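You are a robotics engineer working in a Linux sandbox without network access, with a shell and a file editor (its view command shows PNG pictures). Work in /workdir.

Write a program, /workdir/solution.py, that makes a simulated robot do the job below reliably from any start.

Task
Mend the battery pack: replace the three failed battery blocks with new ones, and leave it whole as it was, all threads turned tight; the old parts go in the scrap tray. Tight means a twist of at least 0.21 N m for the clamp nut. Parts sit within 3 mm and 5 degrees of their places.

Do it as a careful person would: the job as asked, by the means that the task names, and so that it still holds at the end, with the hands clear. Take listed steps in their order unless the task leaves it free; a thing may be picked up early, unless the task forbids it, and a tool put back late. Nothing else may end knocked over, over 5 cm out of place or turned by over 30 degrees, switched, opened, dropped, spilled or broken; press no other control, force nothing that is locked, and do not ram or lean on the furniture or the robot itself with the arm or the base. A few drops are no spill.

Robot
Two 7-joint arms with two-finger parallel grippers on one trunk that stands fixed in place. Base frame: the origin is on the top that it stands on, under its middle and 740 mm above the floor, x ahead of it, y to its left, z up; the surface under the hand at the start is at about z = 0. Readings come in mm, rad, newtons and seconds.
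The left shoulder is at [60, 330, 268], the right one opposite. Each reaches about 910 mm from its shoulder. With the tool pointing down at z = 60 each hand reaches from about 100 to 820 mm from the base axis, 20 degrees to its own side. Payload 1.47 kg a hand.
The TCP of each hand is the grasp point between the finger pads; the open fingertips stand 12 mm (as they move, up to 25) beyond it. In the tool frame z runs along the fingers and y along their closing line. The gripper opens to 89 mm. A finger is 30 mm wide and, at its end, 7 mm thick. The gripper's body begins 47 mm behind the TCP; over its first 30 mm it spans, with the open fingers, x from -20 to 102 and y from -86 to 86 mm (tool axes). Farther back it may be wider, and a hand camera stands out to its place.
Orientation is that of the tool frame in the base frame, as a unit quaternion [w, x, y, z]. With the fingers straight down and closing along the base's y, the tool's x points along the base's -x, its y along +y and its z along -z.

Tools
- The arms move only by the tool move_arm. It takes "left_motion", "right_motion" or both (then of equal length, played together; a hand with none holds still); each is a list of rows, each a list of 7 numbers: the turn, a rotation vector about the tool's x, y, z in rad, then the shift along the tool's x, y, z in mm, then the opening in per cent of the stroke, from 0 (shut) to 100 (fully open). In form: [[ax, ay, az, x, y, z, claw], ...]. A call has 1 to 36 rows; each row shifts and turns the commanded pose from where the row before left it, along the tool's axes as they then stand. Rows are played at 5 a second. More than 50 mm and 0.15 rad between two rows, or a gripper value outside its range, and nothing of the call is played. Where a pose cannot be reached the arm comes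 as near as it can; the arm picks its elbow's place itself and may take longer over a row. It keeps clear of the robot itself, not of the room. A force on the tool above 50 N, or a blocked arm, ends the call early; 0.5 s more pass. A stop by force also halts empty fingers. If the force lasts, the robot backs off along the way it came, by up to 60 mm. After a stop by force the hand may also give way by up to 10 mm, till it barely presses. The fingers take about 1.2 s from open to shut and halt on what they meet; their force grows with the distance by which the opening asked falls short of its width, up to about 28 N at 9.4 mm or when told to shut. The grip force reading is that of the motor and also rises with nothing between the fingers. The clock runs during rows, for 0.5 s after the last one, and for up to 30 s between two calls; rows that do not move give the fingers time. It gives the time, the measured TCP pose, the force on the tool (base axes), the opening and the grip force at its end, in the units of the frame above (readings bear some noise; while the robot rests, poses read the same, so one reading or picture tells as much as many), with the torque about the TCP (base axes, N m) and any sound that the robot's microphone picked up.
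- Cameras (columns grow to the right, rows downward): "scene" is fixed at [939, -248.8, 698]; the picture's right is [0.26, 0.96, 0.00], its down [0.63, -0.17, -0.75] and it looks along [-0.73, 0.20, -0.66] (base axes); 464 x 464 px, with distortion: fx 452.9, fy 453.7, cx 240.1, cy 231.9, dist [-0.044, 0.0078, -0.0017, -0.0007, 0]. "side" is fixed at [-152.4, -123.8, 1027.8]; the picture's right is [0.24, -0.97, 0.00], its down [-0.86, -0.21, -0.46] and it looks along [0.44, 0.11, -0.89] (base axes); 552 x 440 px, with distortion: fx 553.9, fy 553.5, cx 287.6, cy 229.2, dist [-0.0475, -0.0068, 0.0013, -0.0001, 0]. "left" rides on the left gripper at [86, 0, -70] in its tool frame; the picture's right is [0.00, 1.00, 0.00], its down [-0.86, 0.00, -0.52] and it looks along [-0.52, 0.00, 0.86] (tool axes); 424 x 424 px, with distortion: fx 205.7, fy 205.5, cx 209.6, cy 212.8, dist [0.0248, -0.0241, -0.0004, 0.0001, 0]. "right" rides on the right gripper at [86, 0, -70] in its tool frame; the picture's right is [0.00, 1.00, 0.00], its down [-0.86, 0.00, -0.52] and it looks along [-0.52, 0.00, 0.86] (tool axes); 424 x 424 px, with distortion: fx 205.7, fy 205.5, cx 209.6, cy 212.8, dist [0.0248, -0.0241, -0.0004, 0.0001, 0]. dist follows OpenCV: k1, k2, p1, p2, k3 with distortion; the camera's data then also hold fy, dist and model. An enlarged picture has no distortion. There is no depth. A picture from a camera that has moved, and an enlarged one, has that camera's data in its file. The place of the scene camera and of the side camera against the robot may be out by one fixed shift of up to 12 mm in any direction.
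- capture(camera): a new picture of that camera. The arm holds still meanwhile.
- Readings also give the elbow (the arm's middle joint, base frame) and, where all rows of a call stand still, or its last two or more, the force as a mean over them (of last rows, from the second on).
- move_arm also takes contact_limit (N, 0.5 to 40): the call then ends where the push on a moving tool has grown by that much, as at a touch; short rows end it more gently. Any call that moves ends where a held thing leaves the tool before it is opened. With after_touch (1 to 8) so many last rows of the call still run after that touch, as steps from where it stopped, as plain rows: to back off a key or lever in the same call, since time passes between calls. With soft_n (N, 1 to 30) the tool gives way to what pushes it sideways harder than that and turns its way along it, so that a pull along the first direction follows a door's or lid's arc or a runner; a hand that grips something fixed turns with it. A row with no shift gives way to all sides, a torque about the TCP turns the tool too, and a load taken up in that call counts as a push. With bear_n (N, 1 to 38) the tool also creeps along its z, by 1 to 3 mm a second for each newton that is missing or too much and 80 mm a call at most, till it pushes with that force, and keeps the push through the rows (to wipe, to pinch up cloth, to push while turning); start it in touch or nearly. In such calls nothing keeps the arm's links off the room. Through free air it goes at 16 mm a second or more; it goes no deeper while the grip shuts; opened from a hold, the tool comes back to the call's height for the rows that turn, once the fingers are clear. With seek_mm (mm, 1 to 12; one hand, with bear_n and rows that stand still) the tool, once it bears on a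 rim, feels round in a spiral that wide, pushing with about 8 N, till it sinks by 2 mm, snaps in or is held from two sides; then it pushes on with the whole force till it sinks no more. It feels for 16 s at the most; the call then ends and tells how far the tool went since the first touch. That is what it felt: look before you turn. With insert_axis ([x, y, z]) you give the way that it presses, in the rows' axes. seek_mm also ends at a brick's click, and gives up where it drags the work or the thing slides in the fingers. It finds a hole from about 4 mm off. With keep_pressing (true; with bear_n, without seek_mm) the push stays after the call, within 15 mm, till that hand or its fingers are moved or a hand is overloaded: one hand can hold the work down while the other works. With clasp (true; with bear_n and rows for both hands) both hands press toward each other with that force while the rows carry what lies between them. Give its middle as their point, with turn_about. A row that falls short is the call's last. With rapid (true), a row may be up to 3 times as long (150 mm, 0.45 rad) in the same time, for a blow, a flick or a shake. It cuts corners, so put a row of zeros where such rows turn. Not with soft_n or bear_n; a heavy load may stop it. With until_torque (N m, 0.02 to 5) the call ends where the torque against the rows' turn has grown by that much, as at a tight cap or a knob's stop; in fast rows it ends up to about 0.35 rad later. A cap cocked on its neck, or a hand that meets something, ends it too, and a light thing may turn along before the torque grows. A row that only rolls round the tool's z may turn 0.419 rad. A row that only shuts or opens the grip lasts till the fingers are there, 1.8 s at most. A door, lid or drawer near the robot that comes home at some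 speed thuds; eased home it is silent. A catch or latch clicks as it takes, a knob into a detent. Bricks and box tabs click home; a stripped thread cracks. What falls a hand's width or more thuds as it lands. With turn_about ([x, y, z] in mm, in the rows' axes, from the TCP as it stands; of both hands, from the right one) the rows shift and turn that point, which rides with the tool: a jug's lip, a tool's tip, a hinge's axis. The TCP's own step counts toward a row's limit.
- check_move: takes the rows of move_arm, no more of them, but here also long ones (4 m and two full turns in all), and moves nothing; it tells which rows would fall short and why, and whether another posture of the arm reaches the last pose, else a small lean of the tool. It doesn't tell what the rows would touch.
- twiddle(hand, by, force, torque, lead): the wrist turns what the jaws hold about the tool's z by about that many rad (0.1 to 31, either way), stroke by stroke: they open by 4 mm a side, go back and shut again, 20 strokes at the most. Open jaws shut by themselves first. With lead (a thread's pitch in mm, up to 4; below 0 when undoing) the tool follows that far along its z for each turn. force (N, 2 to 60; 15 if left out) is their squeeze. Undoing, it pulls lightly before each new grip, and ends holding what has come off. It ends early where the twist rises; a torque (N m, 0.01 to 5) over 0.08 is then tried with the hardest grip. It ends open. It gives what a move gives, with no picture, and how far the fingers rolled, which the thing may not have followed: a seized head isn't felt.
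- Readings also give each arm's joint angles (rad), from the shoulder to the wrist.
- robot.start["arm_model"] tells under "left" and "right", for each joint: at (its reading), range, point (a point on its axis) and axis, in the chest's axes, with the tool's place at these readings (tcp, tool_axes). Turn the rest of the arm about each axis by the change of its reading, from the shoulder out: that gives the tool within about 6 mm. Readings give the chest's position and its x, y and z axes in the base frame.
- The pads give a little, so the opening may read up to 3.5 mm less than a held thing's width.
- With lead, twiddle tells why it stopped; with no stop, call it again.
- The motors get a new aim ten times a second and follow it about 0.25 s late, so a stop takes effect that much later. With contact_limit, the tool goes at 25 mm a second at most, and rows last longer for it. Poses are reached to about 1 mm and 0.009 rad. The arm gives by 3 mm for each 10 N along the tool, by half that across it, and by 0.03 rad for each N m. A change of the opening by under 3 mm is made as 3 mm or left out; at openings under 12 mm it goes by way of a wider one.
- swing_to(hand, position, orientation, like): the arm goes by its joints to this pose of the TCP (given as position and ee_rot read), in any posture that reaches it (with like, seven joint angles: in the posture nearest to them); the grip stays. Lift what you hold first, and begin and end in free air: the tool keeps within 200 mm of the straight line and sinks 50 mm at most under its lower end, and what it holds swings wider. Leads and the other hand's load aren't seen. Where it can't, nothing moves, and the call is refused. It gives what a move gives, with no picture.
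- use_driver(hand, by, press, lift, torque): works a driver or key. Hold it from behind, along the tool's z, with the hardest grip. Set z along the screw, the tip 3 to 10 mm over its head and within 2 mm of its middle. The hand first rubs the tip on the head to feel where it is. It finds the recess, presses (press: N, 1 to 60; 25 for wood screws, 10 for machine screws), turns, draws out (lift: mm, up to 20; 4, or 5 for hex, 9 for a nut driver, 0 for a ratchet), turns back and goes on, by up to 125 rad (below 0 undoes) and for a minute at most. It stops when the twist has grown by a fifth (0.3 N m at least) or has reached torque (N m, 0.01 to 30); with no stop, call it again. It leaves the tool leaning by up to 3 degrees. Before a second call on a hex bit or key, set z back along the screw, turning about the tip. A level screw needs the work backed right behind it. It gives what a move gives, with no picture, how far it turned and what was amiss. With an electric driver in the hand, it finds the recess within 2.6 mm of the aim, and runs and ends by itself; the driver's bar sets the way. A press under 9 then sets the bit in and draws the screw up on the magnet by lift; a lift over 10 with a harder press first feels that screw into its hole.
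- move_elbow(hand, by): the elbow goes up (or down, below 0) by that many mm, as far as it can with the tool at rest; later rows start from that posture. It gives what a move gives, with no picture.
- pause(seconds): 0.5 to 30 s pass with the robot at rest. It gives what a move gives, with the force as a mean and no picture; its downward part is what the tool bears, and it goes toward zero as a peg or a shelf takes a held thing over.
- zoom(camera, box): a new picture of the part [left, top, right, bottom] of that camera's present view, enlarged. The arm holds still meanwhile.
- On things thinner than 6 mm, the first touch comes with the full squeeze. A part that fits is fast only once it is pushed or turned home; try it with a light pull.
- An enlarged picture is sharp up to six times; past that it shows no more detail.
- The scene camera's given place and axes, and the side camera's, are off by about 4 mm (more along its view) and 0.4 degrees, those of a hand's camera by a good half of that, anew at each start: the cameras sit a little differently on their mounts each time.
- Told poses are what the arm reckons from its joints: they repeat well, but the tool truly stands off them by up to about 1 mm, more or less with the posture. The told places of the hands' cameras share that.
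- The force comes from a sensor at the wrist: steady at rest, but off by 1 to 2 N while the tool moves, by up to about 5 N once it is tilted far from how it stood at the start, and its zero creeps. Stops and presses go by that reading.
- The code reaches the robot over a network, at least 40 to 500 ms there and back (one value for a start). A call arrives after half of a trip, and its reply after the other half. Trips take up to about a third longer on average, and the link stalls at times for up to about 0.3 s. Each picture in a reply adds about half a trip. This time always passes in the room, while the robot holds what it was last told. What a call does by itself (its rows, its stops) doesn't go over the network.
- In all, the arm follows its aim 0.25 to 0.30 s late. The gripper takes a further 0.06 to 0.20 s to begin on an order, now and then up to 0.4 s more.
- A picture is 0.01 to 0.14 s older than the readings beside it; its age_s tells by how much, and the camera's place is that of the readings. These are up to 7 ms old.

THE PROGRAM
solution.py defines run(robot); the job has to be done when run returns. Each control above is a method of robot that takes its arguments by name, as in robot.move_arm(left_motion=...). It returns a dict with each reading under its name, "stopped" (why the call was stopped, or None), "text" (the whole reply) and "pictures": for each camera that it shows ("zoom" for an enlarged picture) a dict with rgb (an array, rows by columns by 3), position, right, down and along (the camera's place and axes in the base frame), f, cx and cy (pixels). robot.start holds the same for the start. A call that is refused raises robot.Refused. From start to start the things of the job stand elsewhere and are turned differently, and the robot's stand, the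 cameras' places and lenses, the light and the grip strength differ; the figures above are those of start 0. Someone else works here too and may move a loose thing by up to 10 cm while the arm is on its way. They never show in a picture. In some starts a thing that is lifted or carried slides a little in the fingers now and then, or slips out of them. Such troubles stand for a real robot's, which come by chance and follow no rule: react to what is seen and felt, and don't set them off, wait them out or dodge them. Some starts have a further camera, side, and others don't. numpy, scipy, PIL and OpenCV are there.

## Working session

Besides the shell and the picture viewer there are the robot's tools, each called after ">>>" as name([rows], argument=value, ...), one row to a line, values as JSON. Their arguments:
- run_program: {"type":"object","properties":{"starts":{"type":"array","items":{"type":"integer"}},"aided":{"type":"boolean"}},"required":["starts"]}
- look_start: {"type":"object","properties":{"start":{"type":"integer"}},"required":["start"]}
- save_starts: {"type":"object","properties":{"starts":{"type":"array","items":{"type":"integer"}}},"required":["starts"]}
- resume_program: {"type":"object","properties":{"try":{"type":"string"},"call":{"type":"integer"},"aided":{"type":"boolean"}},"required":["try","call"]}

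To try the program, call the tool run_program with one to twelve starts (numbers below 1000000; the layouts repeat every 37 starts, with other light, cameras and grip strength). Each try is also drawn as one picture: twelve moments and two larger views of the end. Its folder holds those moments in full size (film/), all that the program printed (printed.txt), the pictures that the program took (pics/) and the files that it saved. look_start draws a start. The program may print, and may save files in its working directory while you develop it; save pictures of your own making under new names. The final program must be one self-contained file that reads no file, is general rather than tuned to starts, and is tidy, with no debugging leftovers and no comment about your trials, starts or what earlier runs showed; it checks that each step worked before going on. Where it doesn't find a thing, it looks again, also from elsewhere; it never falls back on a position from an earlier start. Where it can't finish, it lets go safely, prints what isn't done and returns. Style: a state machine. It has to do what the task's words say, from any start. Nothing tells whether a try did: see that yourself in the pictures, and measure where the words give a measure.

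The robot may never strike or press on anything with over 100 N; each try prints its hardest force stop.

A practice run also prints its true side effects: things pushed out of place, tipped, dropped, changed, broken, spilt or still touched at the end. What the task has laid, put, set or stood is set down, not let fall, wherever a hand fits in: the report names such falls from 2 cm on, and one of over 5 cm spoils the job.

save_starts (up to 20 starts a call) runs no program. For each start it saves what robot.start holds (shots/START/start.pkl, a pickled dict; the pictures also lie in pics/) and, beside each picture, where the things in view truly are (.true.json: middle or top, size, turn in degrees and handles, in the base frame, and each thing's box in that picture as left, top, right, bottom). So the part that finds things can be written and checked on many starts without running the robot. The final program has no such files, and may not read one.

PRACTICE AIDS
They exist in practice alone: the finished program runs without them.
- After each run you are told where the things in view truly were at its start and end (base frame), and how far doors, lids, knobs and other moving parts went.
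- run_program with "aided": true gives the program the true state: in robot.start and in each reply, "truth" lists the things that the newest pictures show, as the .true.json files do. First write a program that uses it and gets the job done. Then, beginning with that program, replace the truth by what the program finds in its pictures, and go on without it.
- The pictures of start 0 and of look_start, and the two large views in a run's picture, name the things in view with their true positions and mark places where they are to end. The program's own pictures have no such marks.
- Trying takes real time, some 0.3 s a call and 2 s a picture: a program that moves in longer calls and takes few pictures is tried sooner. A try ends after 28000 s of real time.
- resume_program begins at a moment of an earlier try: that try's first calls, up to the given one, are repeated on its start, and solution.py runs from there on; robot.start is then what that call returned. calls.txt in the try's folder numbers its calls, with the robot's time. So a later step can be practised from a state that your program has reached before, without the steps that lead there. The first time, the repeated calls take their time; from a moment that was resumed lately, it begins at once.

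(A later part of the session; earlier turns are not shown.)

View /workdir/tmp/m.png

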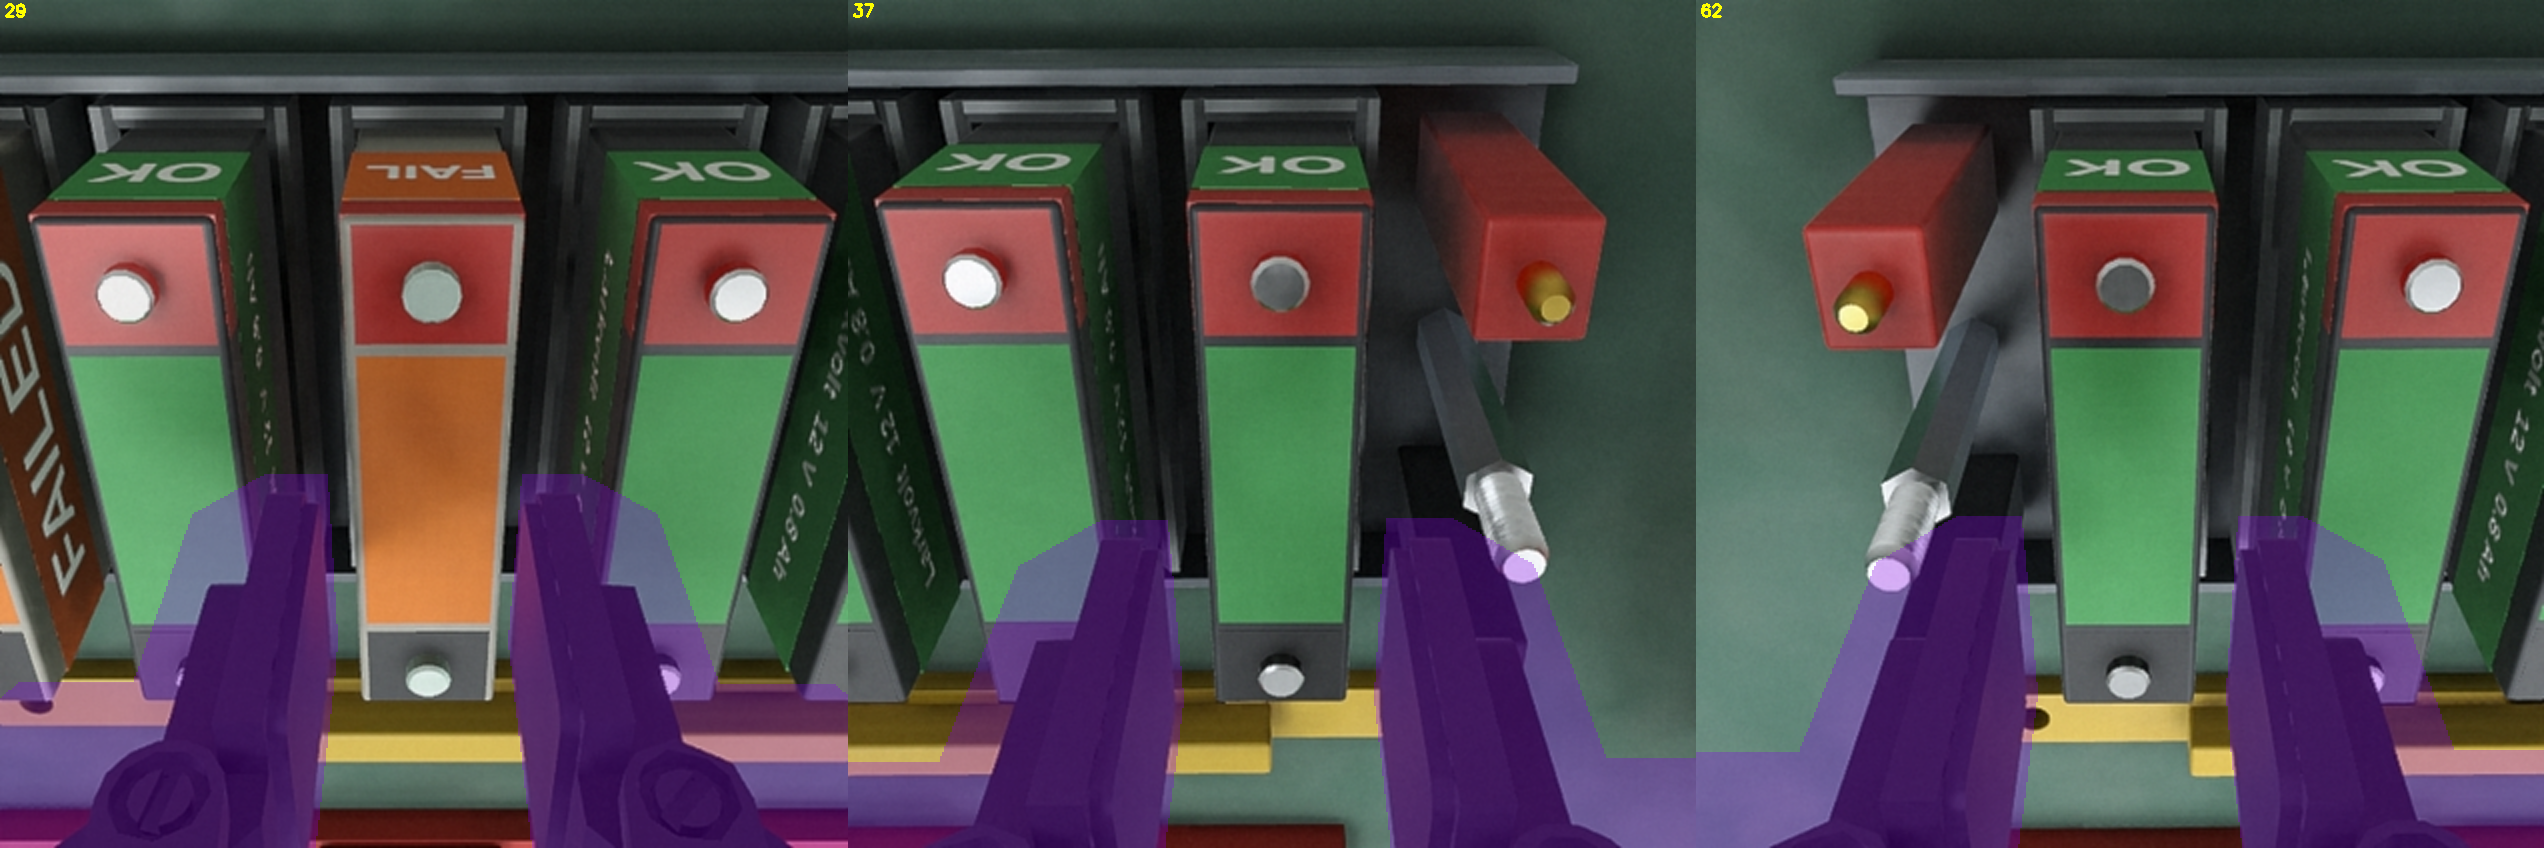

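```bash
cd /workdir; wc -l src/*; cat src/a_geom.py src/b_models.py
```

```text
  108 src/a_geom.py
  211 src/b_models.py
  296 src/c_vision.py
  218 src/d_arm.py
  165 src/e_bench.py
  288 src/f_hands.py
  419 src/g_job.py
 1705 total
"""Mends the battery pack: nuts, clamp bar and bus bars off, failed blocks out, new ones in, all back on."""
from collections import namedtuple
from enum import Enum, auto
from functools import cache, cached_property
from heapq import heapify, heappop, heappush
from itertools import islice, product

import cv2
import numpy as np
from scipy.ndimage import distance_transform_edt, minimum_filter1d
from scipy.spatial.transform import Rotation


# ---------------------------------------------------------------- geometry (mm, degrees, 4 x 4 poses)

def pose(x=0.0, y=0.0, z=0.0, yaw=0.0, pitch=0.0, roll=0.0):
    T = np.eye(4)
    T[:3, :3] = Rotation.from_euler('ZYX', [yaw, pitch, roll], degrees=True).as_matrix()
    T[:3, 3] = x, y, z
    return T


def twist(v):
    """The pose made of a shift and a rotation vector, or an array of such poses."""
    v = np.asarray(v, float)
    T = np.tile(np.eye(4), (*v.shape[:-1], 1, 1))
    T[..., :3, :3] = Rotation.from_rotvec(v[..., 3:].reshape(-1, 3), degrees=True).as_matrix().reshape(*T.shape[:-2], 3, 3)
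    T[..., :3, 3] = v[..., :3]
    return T


def untwist(T):
    return np.r_[T[:3, 3], Rotation.from_matrix(T[:3, :3]).as_rotvec(degrees=True)]


def apply(T, points):
    return np.asarray(points, float) @ T[:3, :3].T + T[:3, 3]


def wrap(angle, period=360.0):
    return (angle + period / 2) % period - period / 2


def ramp(value, low, high):
    return np.clip((value - low) / (high - low), 0, 1)


def heading(T):
    """Yaw of a thing or of the tool, read from its y axis, which stays level when it pitches."""
    return np.degrees(np.arctan2(-T[0, 1], T[1, 1]))


def tilt(T):
    """How far a thing leans from upright."""
    return np.degrees(np.arccos(np.clip(T[..., 2, 2], -1, 1)))


def raised(T, dz):
    return pose(z=dz) @ T


def levelled(T, z):
    return pose(T[0, 3], T[1, 3], z, heading(T))


def box(x, y, z):
    """Corners of a box, from a pair of limits for each axis."""
    return np.unique([[a, b, c] for a in x for b in y for c in z], axis=0).astype(float)


def patch(x, y, z, length, width):
    return box((x - length / 2, x + length / 2), (y - width / 2, y + width / 2), (z, z))


def ring(x, y, z, radius):
    a = np.linspace(0, 2 * np.pi, 24, endpoint=False)
    return np.c_[x + radius * np.cos(a), y + radius * np.sin(a), np.full(len(a), z)]


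def outline(x, y, z, step=8.0):
    """Points round a level rectangle."""
    xs, ys = (np.linspace(*limits, int(abs(limits[1] - limits[0]) / step) + 2) for limits in (x, y))
    return np.array([[a, b, z] for a in xs for b in y] + [[a, b, z] for a in x for b in ys], float)


def grid(centre, half, step, z):
    axes = [c + np.arange(-round(h / step), round(h / step) + 1) * step for c, h in zip(centre, half)]
    return np.stack([*np.meshgrid(*axes, indexing='ij'), np.full([len(a) for a in axes], float(z))], -1)


def outside(beyond):
    """Distance from a box, below 0 inside, for points that lie so far beyond its faces along each axis."""
    return np.linalg.norm(np.maximum(beyond, 0), axis=-1) + np.minimum(beyond.max(-1), 0)


inv = np.linalg.inv
DOWN = pose(pitch=180)


def within_lean(tool):
    """Whether the tool points down steeply enough for the arm; it can lean farther with its camera on top."""
    return tool[2, 2] < -0.54 and tool[2, 0] > -0.62


def backed(tool, distance):
    """The tool's pose after backing off as straight up as the plane of its pads allows."""
    way = np.array([0, 0, 1]) - tool[2, 1] * tool[:3, 1]
    return pose(*distance * way / np.linalg.norm(way)) @ tool


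# ---------------------------------------------------------------- the gripper

def fingertip(opening):
    """How far the fingertips stand beyond the TCP."""
    return 25 - 13 * (max(opening - 20, 0) / 69) ** 2


def gripper_solids(opening):
    """What the hand's camera sees of the gripper, as convex solids in the tool frame."""
    half, tip = opening / 2, fingertip(opening)
    solids = [box((-22, 22), (-60, 60), (-66, -52))]
    for side in (-1, 1):
        solids.append(np.r_[box((-16, 16), (side * (half - 0.3), side * (half + 8)), (tip + 1, tip + 1)),
                            box((-16, 16), (side * (half - 0.3), side * (half + 16)), (tip - 45, tip - 8))])
        solids.append(np.r_[box((-19, 19), (side * half, side * (half + 26)), (tip - 55, tip - 38)),
                            box((-19, 19), (side * 10, side * (55 + 0.4 * half)), (-60, -55))])
    return solids


def gripper_points(opening):
    """Points on the hull of the gripper and wrist, in the tool frame."""
    half, tip, wide = opening / 2, fingertip(opening), 50 + 0.41 * opening
    points = [outline((-22, 22), (-wide, wide), z) for z in (-47, -62)]
    points += [outline((22, 104), (-45, 45), -47), outline((-45, 110), (-50, 50), -90, 20)]
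    points += [ring(0, 0, z, radius) for z, radius in ((-140, 55), (-200, 55), (-270, 70))]
    for side, z in product((-1, 1), np.linspace(tip, -38, 8)):
        thick = np.interp(-z, (-tip, 9 - tip, 35 - tip, 30), (7, 14.5, 16, 42))
        points.append(outline((-15, 15), (side * half, side * (half + thick)), z))
    return np.vstack(points)


# ---------------------------------------------------------------- the parts

SLOTS = (-105, -63, -21, 21, 63, 105)   # along the pack
STUD, RAIL = 140, 38                    # studs and pins along the pack; bus bars across it
FLOOR, BLOCK_TOP, BAR_SEAT, BAR_REST, TRAY_FLOOR = 6, 68, 72, 74, 4
NUT_SEAT, NUT_START, STUD_TOP = 75.5, 83, 86
THREAD = 1.25
MATERIALS = ('table', 'plain', 'red', 'orange', 'yellow', 'green', 'any')

# The tool's pose in a part's frame, the width between the fingers, a cost that is 0 for the part's usual grip,
# and the ways to put the part down with it, as (steps left until it stands, pose), the best first.
Grip = namedtuple('Grip', 'pose width cost rests')


def slab(material, x, y, z, rounded=False):
    """A solid from a pair of limits, or a half width, for each axis; a rounded one is an upright cylinder."""
    low, high = np.transpose([sorted(limits) if np.ndim(limits) else (-limits, limits) for limits in (x, y, z)])
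    return np.r_[(low + high) / 2, (high - low) / 2, rounded, MATERIALS.index(material)]


def rod(material, x, y, z, radius):
    return slab(material, (x - radius, x + radius), (y - radius, y + radius), z, True)


class Model:
    """The shape and look of a kind of part. Its frame stands on its foot, with x along it toward the red end or side.

    solids: its body, from slab and rod. marks: convex outlines or single edges to fit, each with its channel.
    pattern: rectangles (material, x, y, length, width, weight) as seen from above at the height face.
    period: the turn after which it looks the same. hold: the TCP's height and the width at its usual grip.
    rests: the ways to put it down, as (steps left until it stands, roll, pitch).
    """

    def __init__(self, solids, marks, pattern, face, period, hold=(0, 0), rests=()):
        self.solids, self.marks, self.pattern, self.face, self.period = np.array(solids), marks, pattern, face, period
        self.height, self.width = hold
        self.turns = range(0, 360, 30 if period < 90 else 180)
        self.half = (abs(self.solids[:, :3]) + self.solids[:, 3:6]).max(0) * (1, 1, 0.5)
        self.centre = np.array([0, 0, self.half[2]])
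        self.corners = self.centre + self.half * box((-1, 1), (-1, 1), (-1, 1))
        self.rests = [(steps, pose(pitch=pitch) @ pose(**{'yaw' if period < 90 else 'roll': roll}))
                      for steps, roll, pitch in rests]

    def gap(self, points):
        """How far points in its frame lie outside its body."""
        offset = abs(points[..., None, :] - self.solids[:, :3])
        radial = np.hypot(offset[..., :1], offset[..., 1:2]) * (1, 0, 0) + offset * (0, 0, 1)
        return outside(np.where(self.solids[:, 6:7] > 0, radial, offset) - self.solids[:, 3:6]).min(-1)

    def cast(self, origin, rays):
        """How far along the rays its body is first met, all solids taken as boxes, and the material there."""
        rays = np.float32(rays + 1e-7)[..., None, :]
        middle, reach = np.float32(self.solids[:, :3] - origin) / rays, np.float32(self.solids[:, 3:6]) / abs(rays)
        near, far = (middle - reach).max(-1), (middle + reach).min(-1)
        near[(near > far) | (near < 0)] = np.inf
        return near.min(-1), self.solids[near.argmin(-1), 7]

    @cached_property
    def skin(self):
        """Points spread evenly over its surface in no order, as rows of place, normal times area, and material."""
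        step, rows = np.sqrt((self.solids[:, 3:6].prod(1, keepdims=True) / self.solids[:, 3:6]).sum() / 700), []
        for solid, axis, side in product(self.solids, range(3), (-1, 1)):
            cells = [np.linspace(-1, 1, 2 * int(2 * half / step) + 3)[1::2] for half in solid[3:6]]
            cells[axis] = [side]
            unit = np.array(list(product(*cells)), float)
            normal = np.tile(side * np.eye(3)[axis], (len(unit), 1))
            area = 4 * solid[3:6].prod() / solid[3 + axis] / len(unit) * (np.pi / 4 if solid[6] else 1)
            if solid[6]:
                unit[:, :2] *= (abs(unit[:, :2]).max(1) / np.hypot(unit[:, 0], unit[:, 1] + 1e-9))[:, None]
                normal = normal if axis == 2 else unit * (1, 1, 0)
            points = solid[:3] + unit * solid[3:6]
            rows.append(np.c_[points, area * normal, np.full(len(unit), solid[7])][self.gap(points + 0.05 * normal) > 0])
        return np.random.default_rng(0).permutation(np.vstack(rows))

    def stance(self, attitude):
        """Its pose when it lies in an attitude with its middle over the origin."""
        x, y, _ = apply(attitude, self.centre)
        return pose(-x, -y, -apply(attitude, self.skin[:, :3])[:, 2].min()) @ attitude

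    @cached_property
    def usual_grips(self):
        return [Grip(pose(z=self.height, yaw=turn) @ DOWN, self.width, 0, [(0, np.eye(4))]) for turn in self.turns]

    @cached_property
    def other_grips(self):
        """All grips at which both pads meet enough of it, and with which it can be put down again."""
        closings = [pose(yaw=turn) for turn in self.turns] + [pose(roll=90), pose(roll=-90)]
        rests = [(steps, self.stance(attitude)) for steps, attitude in self.rests]
        areas, grips = np.linalg.norm(self.skin[:, 3:6], axis=1), []
        for closing, quarter, angle in product(closings, range(0, 360, 90), (0, 15, 35, 55, 75)):
            frame = pose(*self.centre) @ closing @ pose(pitch=quarter + angle)
            x, y, z = apply(inv(frame), self.skin[:, :3]).T
            for shift, depth in product((0, -6, 6, -12, 12, -24, 24, -60, 60, -110, 110), (9, 15, 21, 27)):
                edge = np.minimum(15 - abs(x - shift), z[abs(x - shift) < 15].min(initial=999) + depth - z)
                if not (edge > 1).any():
                    continue
                low, high = y[edge > -2].min(), y[edge > -2].max()
                pads = [(edge > 1) & (abs(y - side) < 1.3) for side in (low, high)]
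                area = min(areas[pad].sum() for pad in pads)
                if area > 40 and high - low < 70:
                    tip, lever = z[edge > 0].min() + depth, np.hypot(x[pads[0]].mean(), z[pads[0]].mean())
                    tool = frame @ pose(shift, (low + high) / 2, tip - fingertip(high - low))
                    hand = gripper_points(round(high - low) + 6)
                    fitting = [(steps, T) for steps, T in rests
                               if within_lean(T @ tool) and apply(T @ tool, hand)[:, 2].min() > (-9 if steps % 1 else 1)]
                    grips.append(Grip(tool, high - low, 10 + 4 * (25 + lever) / np.sqrt(area), fitting))
        return [grip for grip in grips if grip.rests]


def placed(marks, T):
    return [(channel, apply(T, points)) for channel, points in marks]


def joined(things):
    """One model of things, given as (model, pose), that stand square to each other."""
    solids = [np.c_[apply(T, model.solids[:, :3]), model.solids[:, 3:6] @ abs(T[:3, :3]).T, model.solids[:, 6:]]
              for model, T in things]
    return Model(np.vstack(solids), [mark for model, T in things for mark in placed(model.marks, T)], (), 0, 360)


def block_model(label):
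    solids = [slab('plain', 48, 12.5, (0, 62)), slab(label, 48.1, 12.6, (32, 56)), slab(label, 27, 11, (62, 62.2)),
              slab('red', (28, 48.1), 12.6, (56, 61)), slab('red', (29, 47), 11, (62, 62.2)),
              *(rod('plain', x, 0, (62, 66), 4) for x in (-RAIL, RAIL))]
    marks = [(label, patch(0, 0, 62.2, 54, 22)), ('red', patch(RAIL, 0, 62.2, 18, 22)),
             *(('white', ring(x, 0, 66, 3.8)) for x in (-RAIL, RAIL))]
    pattern = [(label, 0, 0, 54, 20, 0.4), ('red', RAIL, 0, 18, 20, 0.6), ('red', RAIL, 0, 44, 46, -0.45),
               ('plain', -RAIL, 0, 18, 20, 0.2)]
    rests = [(0, 0, 0), (1, 0, 90), (1, 0, -90), (2, 90, 0), (2, -90, 0)]
    return Model(solids, marks, pattern, 62, 360, (61.5, 25), rests)


# A bar that is let go while it leans falls on to its foot, or from its back on to its side.
BAR_RESTS = [(steps, side * roll, 0) for steps, roll in ((0, 0), (0.5, 40), (1, 90), (1.5, 140)) for side in (-1, 1)]


def bus_bar_model(colour):
    material, strokes = ('red', [(10, 2.4), (2.4, 10)]) if colour == 'red' else ('plain', [(10, 2.4)])
    solids = [slab(material, 149, 8, (0.2, 12)), slab(material, 30, 7, (12, 24)), slab('orange', 128, 5, (0, 0.2))]
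    marks = [('white', patch(x, 0, 12.4, *stroke)) for x in (-85, 85) for stroke in strokes]
    marks += [(colour, box((-149, 149), (-8, 8), (0, 12))), *(('hole', ring(x, 0, 12, 3.5)) for x in (-STUD, STUD))]
    return Model(solids, marks, (), 12, 180, (28.5, 16), BAR_RESTS)


def pack_model():
    solids = [slab('plain', 59, 155, (0, FLOOR)), *(slab('plain', (56 * k, 59 * k), 155, (0, 24)) for k in (-1, 1))]
    solids += [slab('plain', 53, (y + 14 * k, y + 17 * k), (0, 22)) for y in SLOTS for k in (-1, 1)]
    marks = []
    for y in (-STUD, STUD):
        solids += [rod('plain', 0, y, (0, BLOCK_TOP), 5.5), rod('plain', 0, y, (0, STUD_TOP), 4)]
        for x, material in ((-RAIL, 'plain'), (RAIL, 'red')):
            solids += [slab(material, (x - 8, x + 8), (y - 7.5, y + 7.5), (0, BAR_SEAT)), rod('yellow', x, y, (0, 82), 2.5)]
            marks += [('brass', ring(x, y, 82, 2))]
    pattern = [('red', RAIL, 0, 14, 298, 0.45), ('plain', -RAIL, 0, 14, 298, 0.15), ('yellow', 0, 0, 16, 306, 0.5),
               ('red', 0, 0, 14, 298, -0.3), ('yellow', 0, 0, 100, 360, -0.3)]
    return Model(solids, marks, pattern, 86, 360)


PACK = pack_model()
NEW_BLOCK, FAILED_BLOCK = block_model('green'), block_model('orange')
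RED_BAR, BLACK_BAR = bus_bar_model('red'), bus_bar_model('black')
CLAMP_BAR = Model([slab('yellow', 153, 10, (0, 8)), slab('yellow', 95, 6, (8, 24))],
                  [('yellow', box((-153, 153), (-10, 10), (0.3, 7.7))),
                   *(('yellow', np.array([[152.7 * k, 8 * k, 7.6], [152.7 * k, -8 * k, 7.6]])) for k in (-1, 1))],
                  (), 10, 180, (35, 12), BAR_RESTS)
NUT = Model([rod('yellow', 0, 0, (16, 30), 13.6), rod('yellow', 0, 0, (0, 16), 9)], [('brass', ring(0, 0, 30, 13.2))],
            (), 30, 1, (38, 27.5), [(0, 0, 0), *((1, roll, 90) for roll in range(0, 360, 30)), (2, 0, 180)])
TRAY = Model([slab('red', 116, 96, (0, TRAY_FLOOR)), *(slab('red', (116 * k, 120 * k), 100, (0, 40)) for k in (-1, 1)),
              *(slab('red', 120, (96 * k, 100 * k), (0, 40)) for k in (-1, 1))],
             [('red', box((-120, 120), (-100, 100), (0, 40)))],
             [('red', 0, 0, 240, 200, 2.6), ('red', 0, 0, 300, 260, -2.6)], 30, 180)
COLUMN = Model([rod('any', 0, 0, (0, 500), 62)], (), (), 0, 1)     # the robot's post, and each of its shoulders
LEAFLET = Model([slab('any', 95, 225, (0, 375))], (), (), 0, 360)

RED_SEAT, BLACK_SEAT, CLAMP_SEAT = pose(RAIL, 0, BAR_SEAT, 90), pose(-RAIL, 0, BAR_SEAT, 90), pose(0, 0, BLOCK_TOP, 90)
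SIGNS = [mark for mark in placed(RED_BAR.marks, RED_SEAT) + placed(BLACK_BAR.marks, BLACK_SEAT) if mark[0] == 'white']
GAUGE = Model(PACK.solids, SIGNS, (), 0, 360)     # the closed pack, by the signs on its bus bars
```

```bash
cd /workdir; cat src/c_vision.py
```

```text
# ---------------------------------------------------------------- seeing

# Mixes of R, G and B in which a material is brighter than what lies round it.
CHANNELS = {'red': (1, -1, 0), 'yellow': (0, 1, -1), 'green': (-0.5, 1, -0.5), 'white': (0, 0.3, 0.7),
            'orange': (1, 0, -1), 'brass': (1, 0, -0.4), 'hole': (-1, 0, 0), 'black': (1, -1.7, 0.7)}
FAR = 3000.0
LEVEL = np.array([1, 1, 0, 0, 0, 1])     # the freedoms of a thing that stands on the table


def materials(rgb):
    """How much each pixel looks like each material, from 0 to 1."""
    r, g, b = np.moveaxis(cv2.GaussianBlur(rgb, (0, 0), 0.6) + 4.0, -1, 0)
    warm, sunny, bright = (r - g) / (r + g), (g - b) / (g + b), (r + g + b) / 3
    leafy = (g - (r + b) / 2) / bright
    plain = ramp(leafy, 0.12, 0.07) * ramp(abs(warm), 0.16, 0.1) * ramp(abs(sunny), 0.16, 0.1)
    table = ramp(leafy, 0.06, 0.12) * ramp(leafy, 0.45, 0.33) * ramp(warm, -0.02, -0.06)
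    daylight = np.median(np.r_[bright[(table > 0.5) & (bright > 45)], np.full(2000, 75)])
    shade = ramp(bright / daylight, 0.56, 0.42) * ramp(warm, 0.1, 0.04)    # dark sides take on the table's green
    glare = ramp(np.minimum(r, g), 215, 240) * ramp(sunny, 0.0, 0.03)
    return {'red': ramp(warm, 0.1, 0.22) * ramp(sunny, 0.19, 0.11),
            'orange': ramp(warm, 0.11, 0.19) * ramp(sunny, 0.1, 0.17),
            'yellow': np.maximum(ramp(sunny, 0.1, 0.22) * ramp(warm, -0.09, -0.03) * ramp(warm, 0.26, 0.16), glare),
            'green': ramp(leafy, 0.3, 0.42) * ramp(warm, -0.05, -0.12),
            'table': table * (1 - shade),
            'plain': np.maximum(plain * ramp(bright, 165, 125), shade),
            'any': np.ones_like(plain),
            'white': plain * ramp(bright, 95, 125)}


class View:
    """A picture, freed of distortion, with its camera's place and the solids that hide parts of the scene in it."""

    def __init__(self, picture, mount=np.eye(4), cover=()):
        f, cx, cy = picture['f'], picture['cx'], picture['cy']
        self.lens = np.array([[f, 0, cx], [0, picture.get('fy', f), cy], [0, 0, 1.0]])
        rgb, bends = np.float32(picture['rgb']), np.array(picture.get('dist', [0.0] * 5), float)
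        self.rgb = cv2.undistort(rgb, self.lens, bends)
        self.open = np.float32(cv2.undistort(np.ones(rgb.shape[:2], np.float32), self.lens, bends) > 0.99)
        self.told = np.eye(4)
        self.told[:3, :3] = Rotation.from_matrix(np.c_[picture['right'], picture['down'], picture['along']]).as_matrix()
        self.told[:3, 3] = picture['position']
        self.camera = self.told @ mount
        self.depth = np.full(self.open.shape, FAR, np.float32)
        self.layers = {}
        for solid in cover:
            corners = self.project(solid)[0].clip(-5000, 5000).round().astype(np.int32)
            cv2.fillConvexPoly(self.open, cv2.convexHull(corners), 0)

    def project(self, points, camera=None):
        """Pixels of points in the base frame, and the mm that a pixel spans at each."""
        local = apply(inv(self.camera if camera is None else camera), points)
        depth = np.maximum(local[..., 2], 5.0)
        return self.lens[:2, 2] + self.lens.diagonal()[:2] * local[..., :2] / depth[..., None], depth / self.lens[0, 0]

    def layer(self, name):
        if name not in self.layers:
            self.layers[name] = cv2.GaussianBlur(self.rgb @ np.float32(CHANNELS[name]), (0, 0), 0.9)
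        return self.layers[name]

    @cached_property
    def looks(self):
        return materials(self.rgb)

    @staticmethod
    def sample(image, pixels):
        pixels = pixels.astype(np.float32)
        return cv2.remap(image, pixels[..., 0], pixels[..., 1], cv2.INTER_LINEAR, borderValue=0)

    def expect(self, things, table):
        """Takes in what is known to be there: things as (model, pose), and the table top's limits in x and y.

        That gives the depth of each pixel, and how well the known scene explains its colour.
        """
        (height, width), eye = self.open.shape, self.camera[:3, 3]
        rays = np.stack(np.broadcast_arrays(np.arange(0.5, width, 2), np.arange(0.5, height, 2)[:, None], 1), -1)
        rays = rays @ (self.camera[:3, :3] @ inv(self.lens)).T
        depth = eye[2] / np.maximum(-rays[..., 2], eye[2] / FAR)
        hits = eye[:2] + depth[..., None] * rays[..., :2]
        shown = np.where(((hits > table[0]) & (hits < table[1])).all(-1), 0, MATERIALS.index('any'))
        for model, T in things:
            pixels = (self.project(apply(T, model.corners))[0] / 2).clip(0, width).astype(int)
            window = tuple(slice(low, high + 2) for low, high in zip(pixels.min(0), pixels.max(0)))[::-1]
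            near, material = model.cast(apply(inv(T), eye), rays[window] @ T[:3, :3])
            shown[window] = np.where(near < depth[window], material, shown[window])
            depth[window] = np.minimum(near, depth[window])
        self.depth, shown = (cv2.resize(np.float32(image), (width, height), interpolation=cv2.INTER_NEAREST)
                             for image in (depth, shown))
        doubt = np.ones((2 * int(1 + 2 * self.lens[0, 0] / eye[2]) + 1,) * 2)
        self.known = np.max([cv2.dilate(np.uint8(shown == k), doubt) * self.looks[name]
                             for k, name in enumerate(MATERIALS)], 0)
        self.clear = self.depth * self.open * (shown != MATERIALS.index('any'))
        self.clear[[0, -1]] = self.clear[:, [0, -1]] = 0
        self.gains = np.stack([self.looks[name] - self.known for name in MATERIALS])
        return self


def mosaic(views, names, points):
    """The materials at a grid of points, as a mean over the views that show them, and where any does."""
    sums, total = {name: 0.0 for name in names}, 0.0
    for view in views:
        pixels, size = view.project(points)
        weight = view.sample(view.open, pixels) / np.float32(size) ** 2
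        total = total + weight
        for name in names:
            sums[name] = sums[name] + weight * view.sample(view.looks[name], pixels)
    return {name: sums[name] / np.maximum(total, 1e-6) for name in names}, np.float32(total > 1e-3)


def detect(views, model, centre, half, step, count=1):
    """The likeliest upright poses of a model in a window of the table, as (score, pose), best first."""
    reach = max(np.hypot(abs(x) + a / 2, abs(y) + b / 2) for _, x, y, a, b, _ in model.pattern)
    points = grid(centre, np.add(half, reach), step, model.face)
    maps, seen = mosaic(views, {p[0] for p in model.pattern}, points)
    offsets = grid((0, 0), (reach, reach), step, 0)
    best, best_yaw = np.full(seen.shape, -9.0), np.zeros(seen.shape)
    for yaw in np.arange(0, model.period, min(10.0, np.degrees(7 / reach))):
        local = offsets @ pose(yaw=yaw)[:3, :3]
        score = 0.0
        for name, x, y, a, b, weight in model.pattern:
            inside = np.float32(ramp(a / 2 - abs(local[..., 0] - x), -step / 2, step / 2)
                                * ramp(b / 2 - abs(local[..., 1] - y), -step / 2, step / 2))
            inside /= inside.sum()
            shown = cv2.filter2D(seen, -1, inside, borderType=cv2.BORDER_CONSTANT)
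            found = cv2.filter2D(maps[name], -1, inside, borderType=cv2.BORDER_CONSTANT)
            score = score + weight * found / (0.3 + 0.7 * shown)
        best_yaw[score > best] = yaw
        best = np.maximum(best, score)
    best[(abs(points[..., :2] - centre) > half).any(-1)] = -9.0
    hits = []
    for _ in range(count):
        at = np.unravel_index(best.argmax(), best.shape)
        T = pose(*points[at][:2], 0, best_yaw[at])
        hits.append((best[at], T))
        best[(abs(apply(inv(T), points)[..., :2]) < model.half[:2] * 1.6).all(-1)] = -9.0
    return hits


def find_edges(view, camera, model, T, span):
    """Looks for the outline of each mark within span mm of where the pose T puts it.

    Gives a row for each point of it in view: the model's point, the pixel found, the normal in mm a pixel,
    the weight (0 where no edge shows) and the point's share of its mark.
    """
    found = []
    for channel, points in model.marks:
        pixels = view.project(apply(T, points), camera)[0]
        start = cv2.convexHull(pixels.astype(np.float32), returnPoints=False)[:, 0]
        start, end = (start, np.roll(start, -1)) if len(points) > 2 else np.array([[0], [1]])
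        side = pixels[end] - pixels[start]
        length = np.linalg.norm(side, axis=1) + 1e-9
        number = int(np.clip(length.sum() / 3, 8, 80))
        due = np.sqrt(np.linalg.norm(points[end] - points[start], axis=1))   # short sides get more than their share
        way = (np.arange(number) + 0.5) / number * due.sum()
        k = np.searchsorted(np.cumsum(due), way)
        share = 1 - (np.cumsum(due)[k] - way) / due[k]
        local = points[start[k]] + share[:, None] * (points[end[k]] - points[start[k]])
        at, size = view.project(apply(T, local), camera)
        normal = np.c_[side[k, 1], -side[k, 0]] / length[k, None]
        limit = np.maximum(span / size, 2.5)
        steps = np.linspace(-1, 1, 41) * limit[:, None]
        line = at[:, None] + steps[..., None] * normal[:, None]
        usable = view.sample(view.open, at[:, None] + np.array([[-3], [0], [3]]) * normal[:, None]).min(1) > 0.99
        usable &= view.sample(view.depth, at[None])[0] > size * view.lens[0, 0] - 6
        layer = view.layer(channel)
        fall = view.sample(layer, line - normal[:, None]) - view.sample(layer, line + normal[:, None])
        fall *= view.sample(view.open, line) > 0.99
        peak = (fall * (1 - 0.5 * np.linspace(-1, 1, 41) ** 2)).argmax(1)
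        near = abs(steps - steps[np.arange(number), peak, None]) < np.maximum(2.0, limit / 19)[:, None]
        top = (fall * near).max(1)
        mass = near * np.maximum(fall - 0.6 * top[:, None], 0) + 1e-9
        shift = (mass * steps).sum(1) / mass.sum(1)
        good = (top > 7) & (peak > 0) & (peak < 40)
        weight = good * np.sqrt(8 / number) * ramp(top, 0, 25) / (0.15 + 0.3 * size)
        found.append(np.c_[local, at + shift[:, None] * normal, normal * size[:, None], weight,
                           np.full(number, 1 / number)][usable])
    return np.vstack(found)


def fit(views, model, T, spread, spans=(6, 3, 1.5, 1), mount_spread=()):
    """Fits a pose to the outlines in the views; spread is how far each of its six freedoms may be off.

    With mount_spread the error in the camera's mount is fitted too. Gives the pose, the mount's correction and
    a quality: the share of the outline that was found where they put it, in the direction where it is least.
    """
    spread = np.r_[spread, mount_spread]
    x, unit = np.zeros(len(spread)), np.eye(len(spread))

    def unpack(x):
        values = np.r_[x * spread, np.zeros(6)]
        return T @ twist(values[:6]), twist(values[6:12])

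    def misses(x):
        thing, mount = unpack(x)
        pixels = np.vstack([view.project(apply(thing, e[:, :3]), view.camera @ mount)[0]
                            for view, e in zip(views, edges)])
        return ((pixels - every[:, 3:5]) * every[:, 5:7]).sum(1)

    for span in spans:
        thing, mount = unpack(x)
        edges = [find_edges(view, view.camera @ mount, model, thing, span) for view in views]
        every = np.vstack(edges)
        miss = misses(x)
        slope = np.stack([(misses(x + 0.01 * e) - miss) / 0.01 for e in unit], 1)
        step = np.zeros(len(x))
        for soft in np.geomspace(span, span / 4, 10):
            weight = every[:, 7] ** 2 / (1 + ((miss + slope @ step) / soft) ** 2) ** 2
            step = -np.linalg.solve(slope.T * weight @ slope + unit, slope.T * weight @ miss + x)
        x = x + step
    size = np.linalg.norm(every[:, 5:7], axis=1)
    normal = every[:, 5:7] / size[:, None]
    agree = (every[:, 7] > 0) & (abs(misses(x)) < 0.5 + 0.6 * size)
    shown, found = (normal.T * weight @ normal for weight in (every[:, 8], every[:, 8] * agree))
    return (*unpack(x), np.linalg.eigvals(np.linalg.solve(shown + 0.03 * np.eye(2), found)).real.min())



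def weigh(views, skin, poses, gains=True):
    """For each pose: the sum, over the pixels that the skin would cover, of how much better it explains them than
    the known scene does (or without gains, of how well it does), and their number."""
    points = np.float32(np.c_[skin[:, :3], np.ones(len(skin))].T)
    planes = np.float32(np.c_[skin[:, 3:6], -(skin[:, :3] * skin[:, 3:6]).sum(1)].T)
    total, area, backward = 0.0, 0.0, inv(poses)
    for view in views:
        height, width = view.clear.shape
        u, v, depth = np.moveaxis(np.float32(view.lens @ inv(view.camera)[:3] @ poses) @ points, 1, 0)
        depth = np.maximum(depth, 20)
        at = np.int32(v / depth + 0.5).clip(0, height - 1) * width + np.int32(u / depth + 0.5).clip(0, width - 1)
        weight = np.maximum(np.float32(backward @ view.camera[:, 3]) @ planes, 0) / (depth * depth * depth)
        weight *= depth < view.clear.take(at) + 3
        gain = view.gains.take(at + np.int32(skin[:, 6]) * height * width)
        total = total + (weight * (gain if gains else gain + view.known.take(at))).sum(1)
        area = area + weight.sum(1)
    return total, area + 1e-9


def refine(views, model, poses, stages, level):
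    """Improves poses by random trials, and gives them best first. Level ones only slide and turn on the table.

    Each stage is (poses kept, points of skin, rounds, step in mm).
    """
    random, middle, brood = np.random.default_rng(1), pose(*model.centre), 8
    scale = np.r_[1, 1, 1, 80 / np.linalg.norm(model.half * (1 - np.eye(3)), axis=1)] * (LEVEL if level else 1)

    def score(trials):
        lowest = (trials[:, 2, :3] @ skin[:, :3].T).min(1) + trials[:, 2, 3]
        gain, area = weigh(views, skin, trials)
        return gain + 0.03 * area * np.minimum(lowest + 1, 0)

    for keep, count, rounds, step in stages:
        skin = model.skin[:count]
        scores = score(poses)
        best = np.argsort(-scores)[:keep]
        poses, scores = poses[best], scores[best]
        for _ in range(rounds):
            shape = len(poses), brood, 6
            moves = twist(step * scale * random.normal(size=shape) * random.choice((0, 0, 0.4, 1), shape))
            trials = poses[:, None] @ middle @ moves @ inv(middle)
            tried = score(trials.reshape(-1, 4, 4)).reshape(-1, brood)
            better = tried.max(1) > scores
            poses[better], scores[better] = trials[better, tried.argmax(1)[better]], tried.max(1)[better]
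    return poses[np.argsort(-scores)]


def locate(views, model, places, level=False):
    """The pose in which a model, near some of the places, best explains what the known scene leaves unexplained."""
    random = np.random.default_rng(2)
    votes, voters = np.zeros(len(places)), np.full(len(places), 0.7)
    for view in views:
        pixels, size = view.project(places)
        at = tuple(pixels.round().astype(int).clip(0, np.array(view.clear.shape[::-1]) - 1).T[::-1])
        seen = size * view.lens[0, 0] < view.clear[at]
        votes += seen * view.gains[np.unique(model.skin[:, 6]).astype(int)].max(0)[at]
        voters += seen
    likely = np.maximum(votes / voters, 0) ** 3 + 1e-9
    start, end = places[random.choice(len(places), (2, 6000), p=likely / likely.sum())]
    along = end - start + random.normal(size=start.shape)
    close = np.linalg.norm(along, axis=1, keepdims=True) < 2 * model.half.max()
    angles = np.c_[np.arctan2(along[:, 1], along[:, 0]), np.arctan2(-along[:, 2], np.hypot(along[:, 0], along[:, 1])),
                   random.integers(4, size=len(along)) * np.pi / 2]
    seeds = np.c_[start + close * along / 2, angles]
    if level:
        seeds[:, 2], angles = model.centre[2], angles * (1, 0, 0)
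    seeds[:, 3:] = Rotation.from_euler('ZYX', angles).as_rotvec(degrees=True)
    poses = refine(views, model, twist(seeds) @ pose(*-model.centre), ((200, 120, 6, 14), (30, 300, 12, 6)), level)
    flips = Rotation.create_group('C4' if level else 'O').as_rotvec(degrees=True)
    flips = pose(*model.centre) @ twist(np.c_[0 * flips, flips]) @ pose(*-model.centre)
    for count, stages in ((3, ((40, 600, 10, 4), (6, 1500, 12, 2))), (1, ((8, 3000, 10, 2), (3, None, 12, 0.8)))):
        poses = refine(views, model, (poses[:count, None] @ flips).reshape(-1, 4, 4), stages, level)
    return poses[0]


def likeness(views, model, T):
    """How well the pixels that a model would cover at a pose match it, and how much better than the known scene."""
    (match, area), (gain, _) = (weigh(views, model.skin, T[None], gains) for gains in (False, True))
    return (match / area)[0], (gain / area)[0]
```

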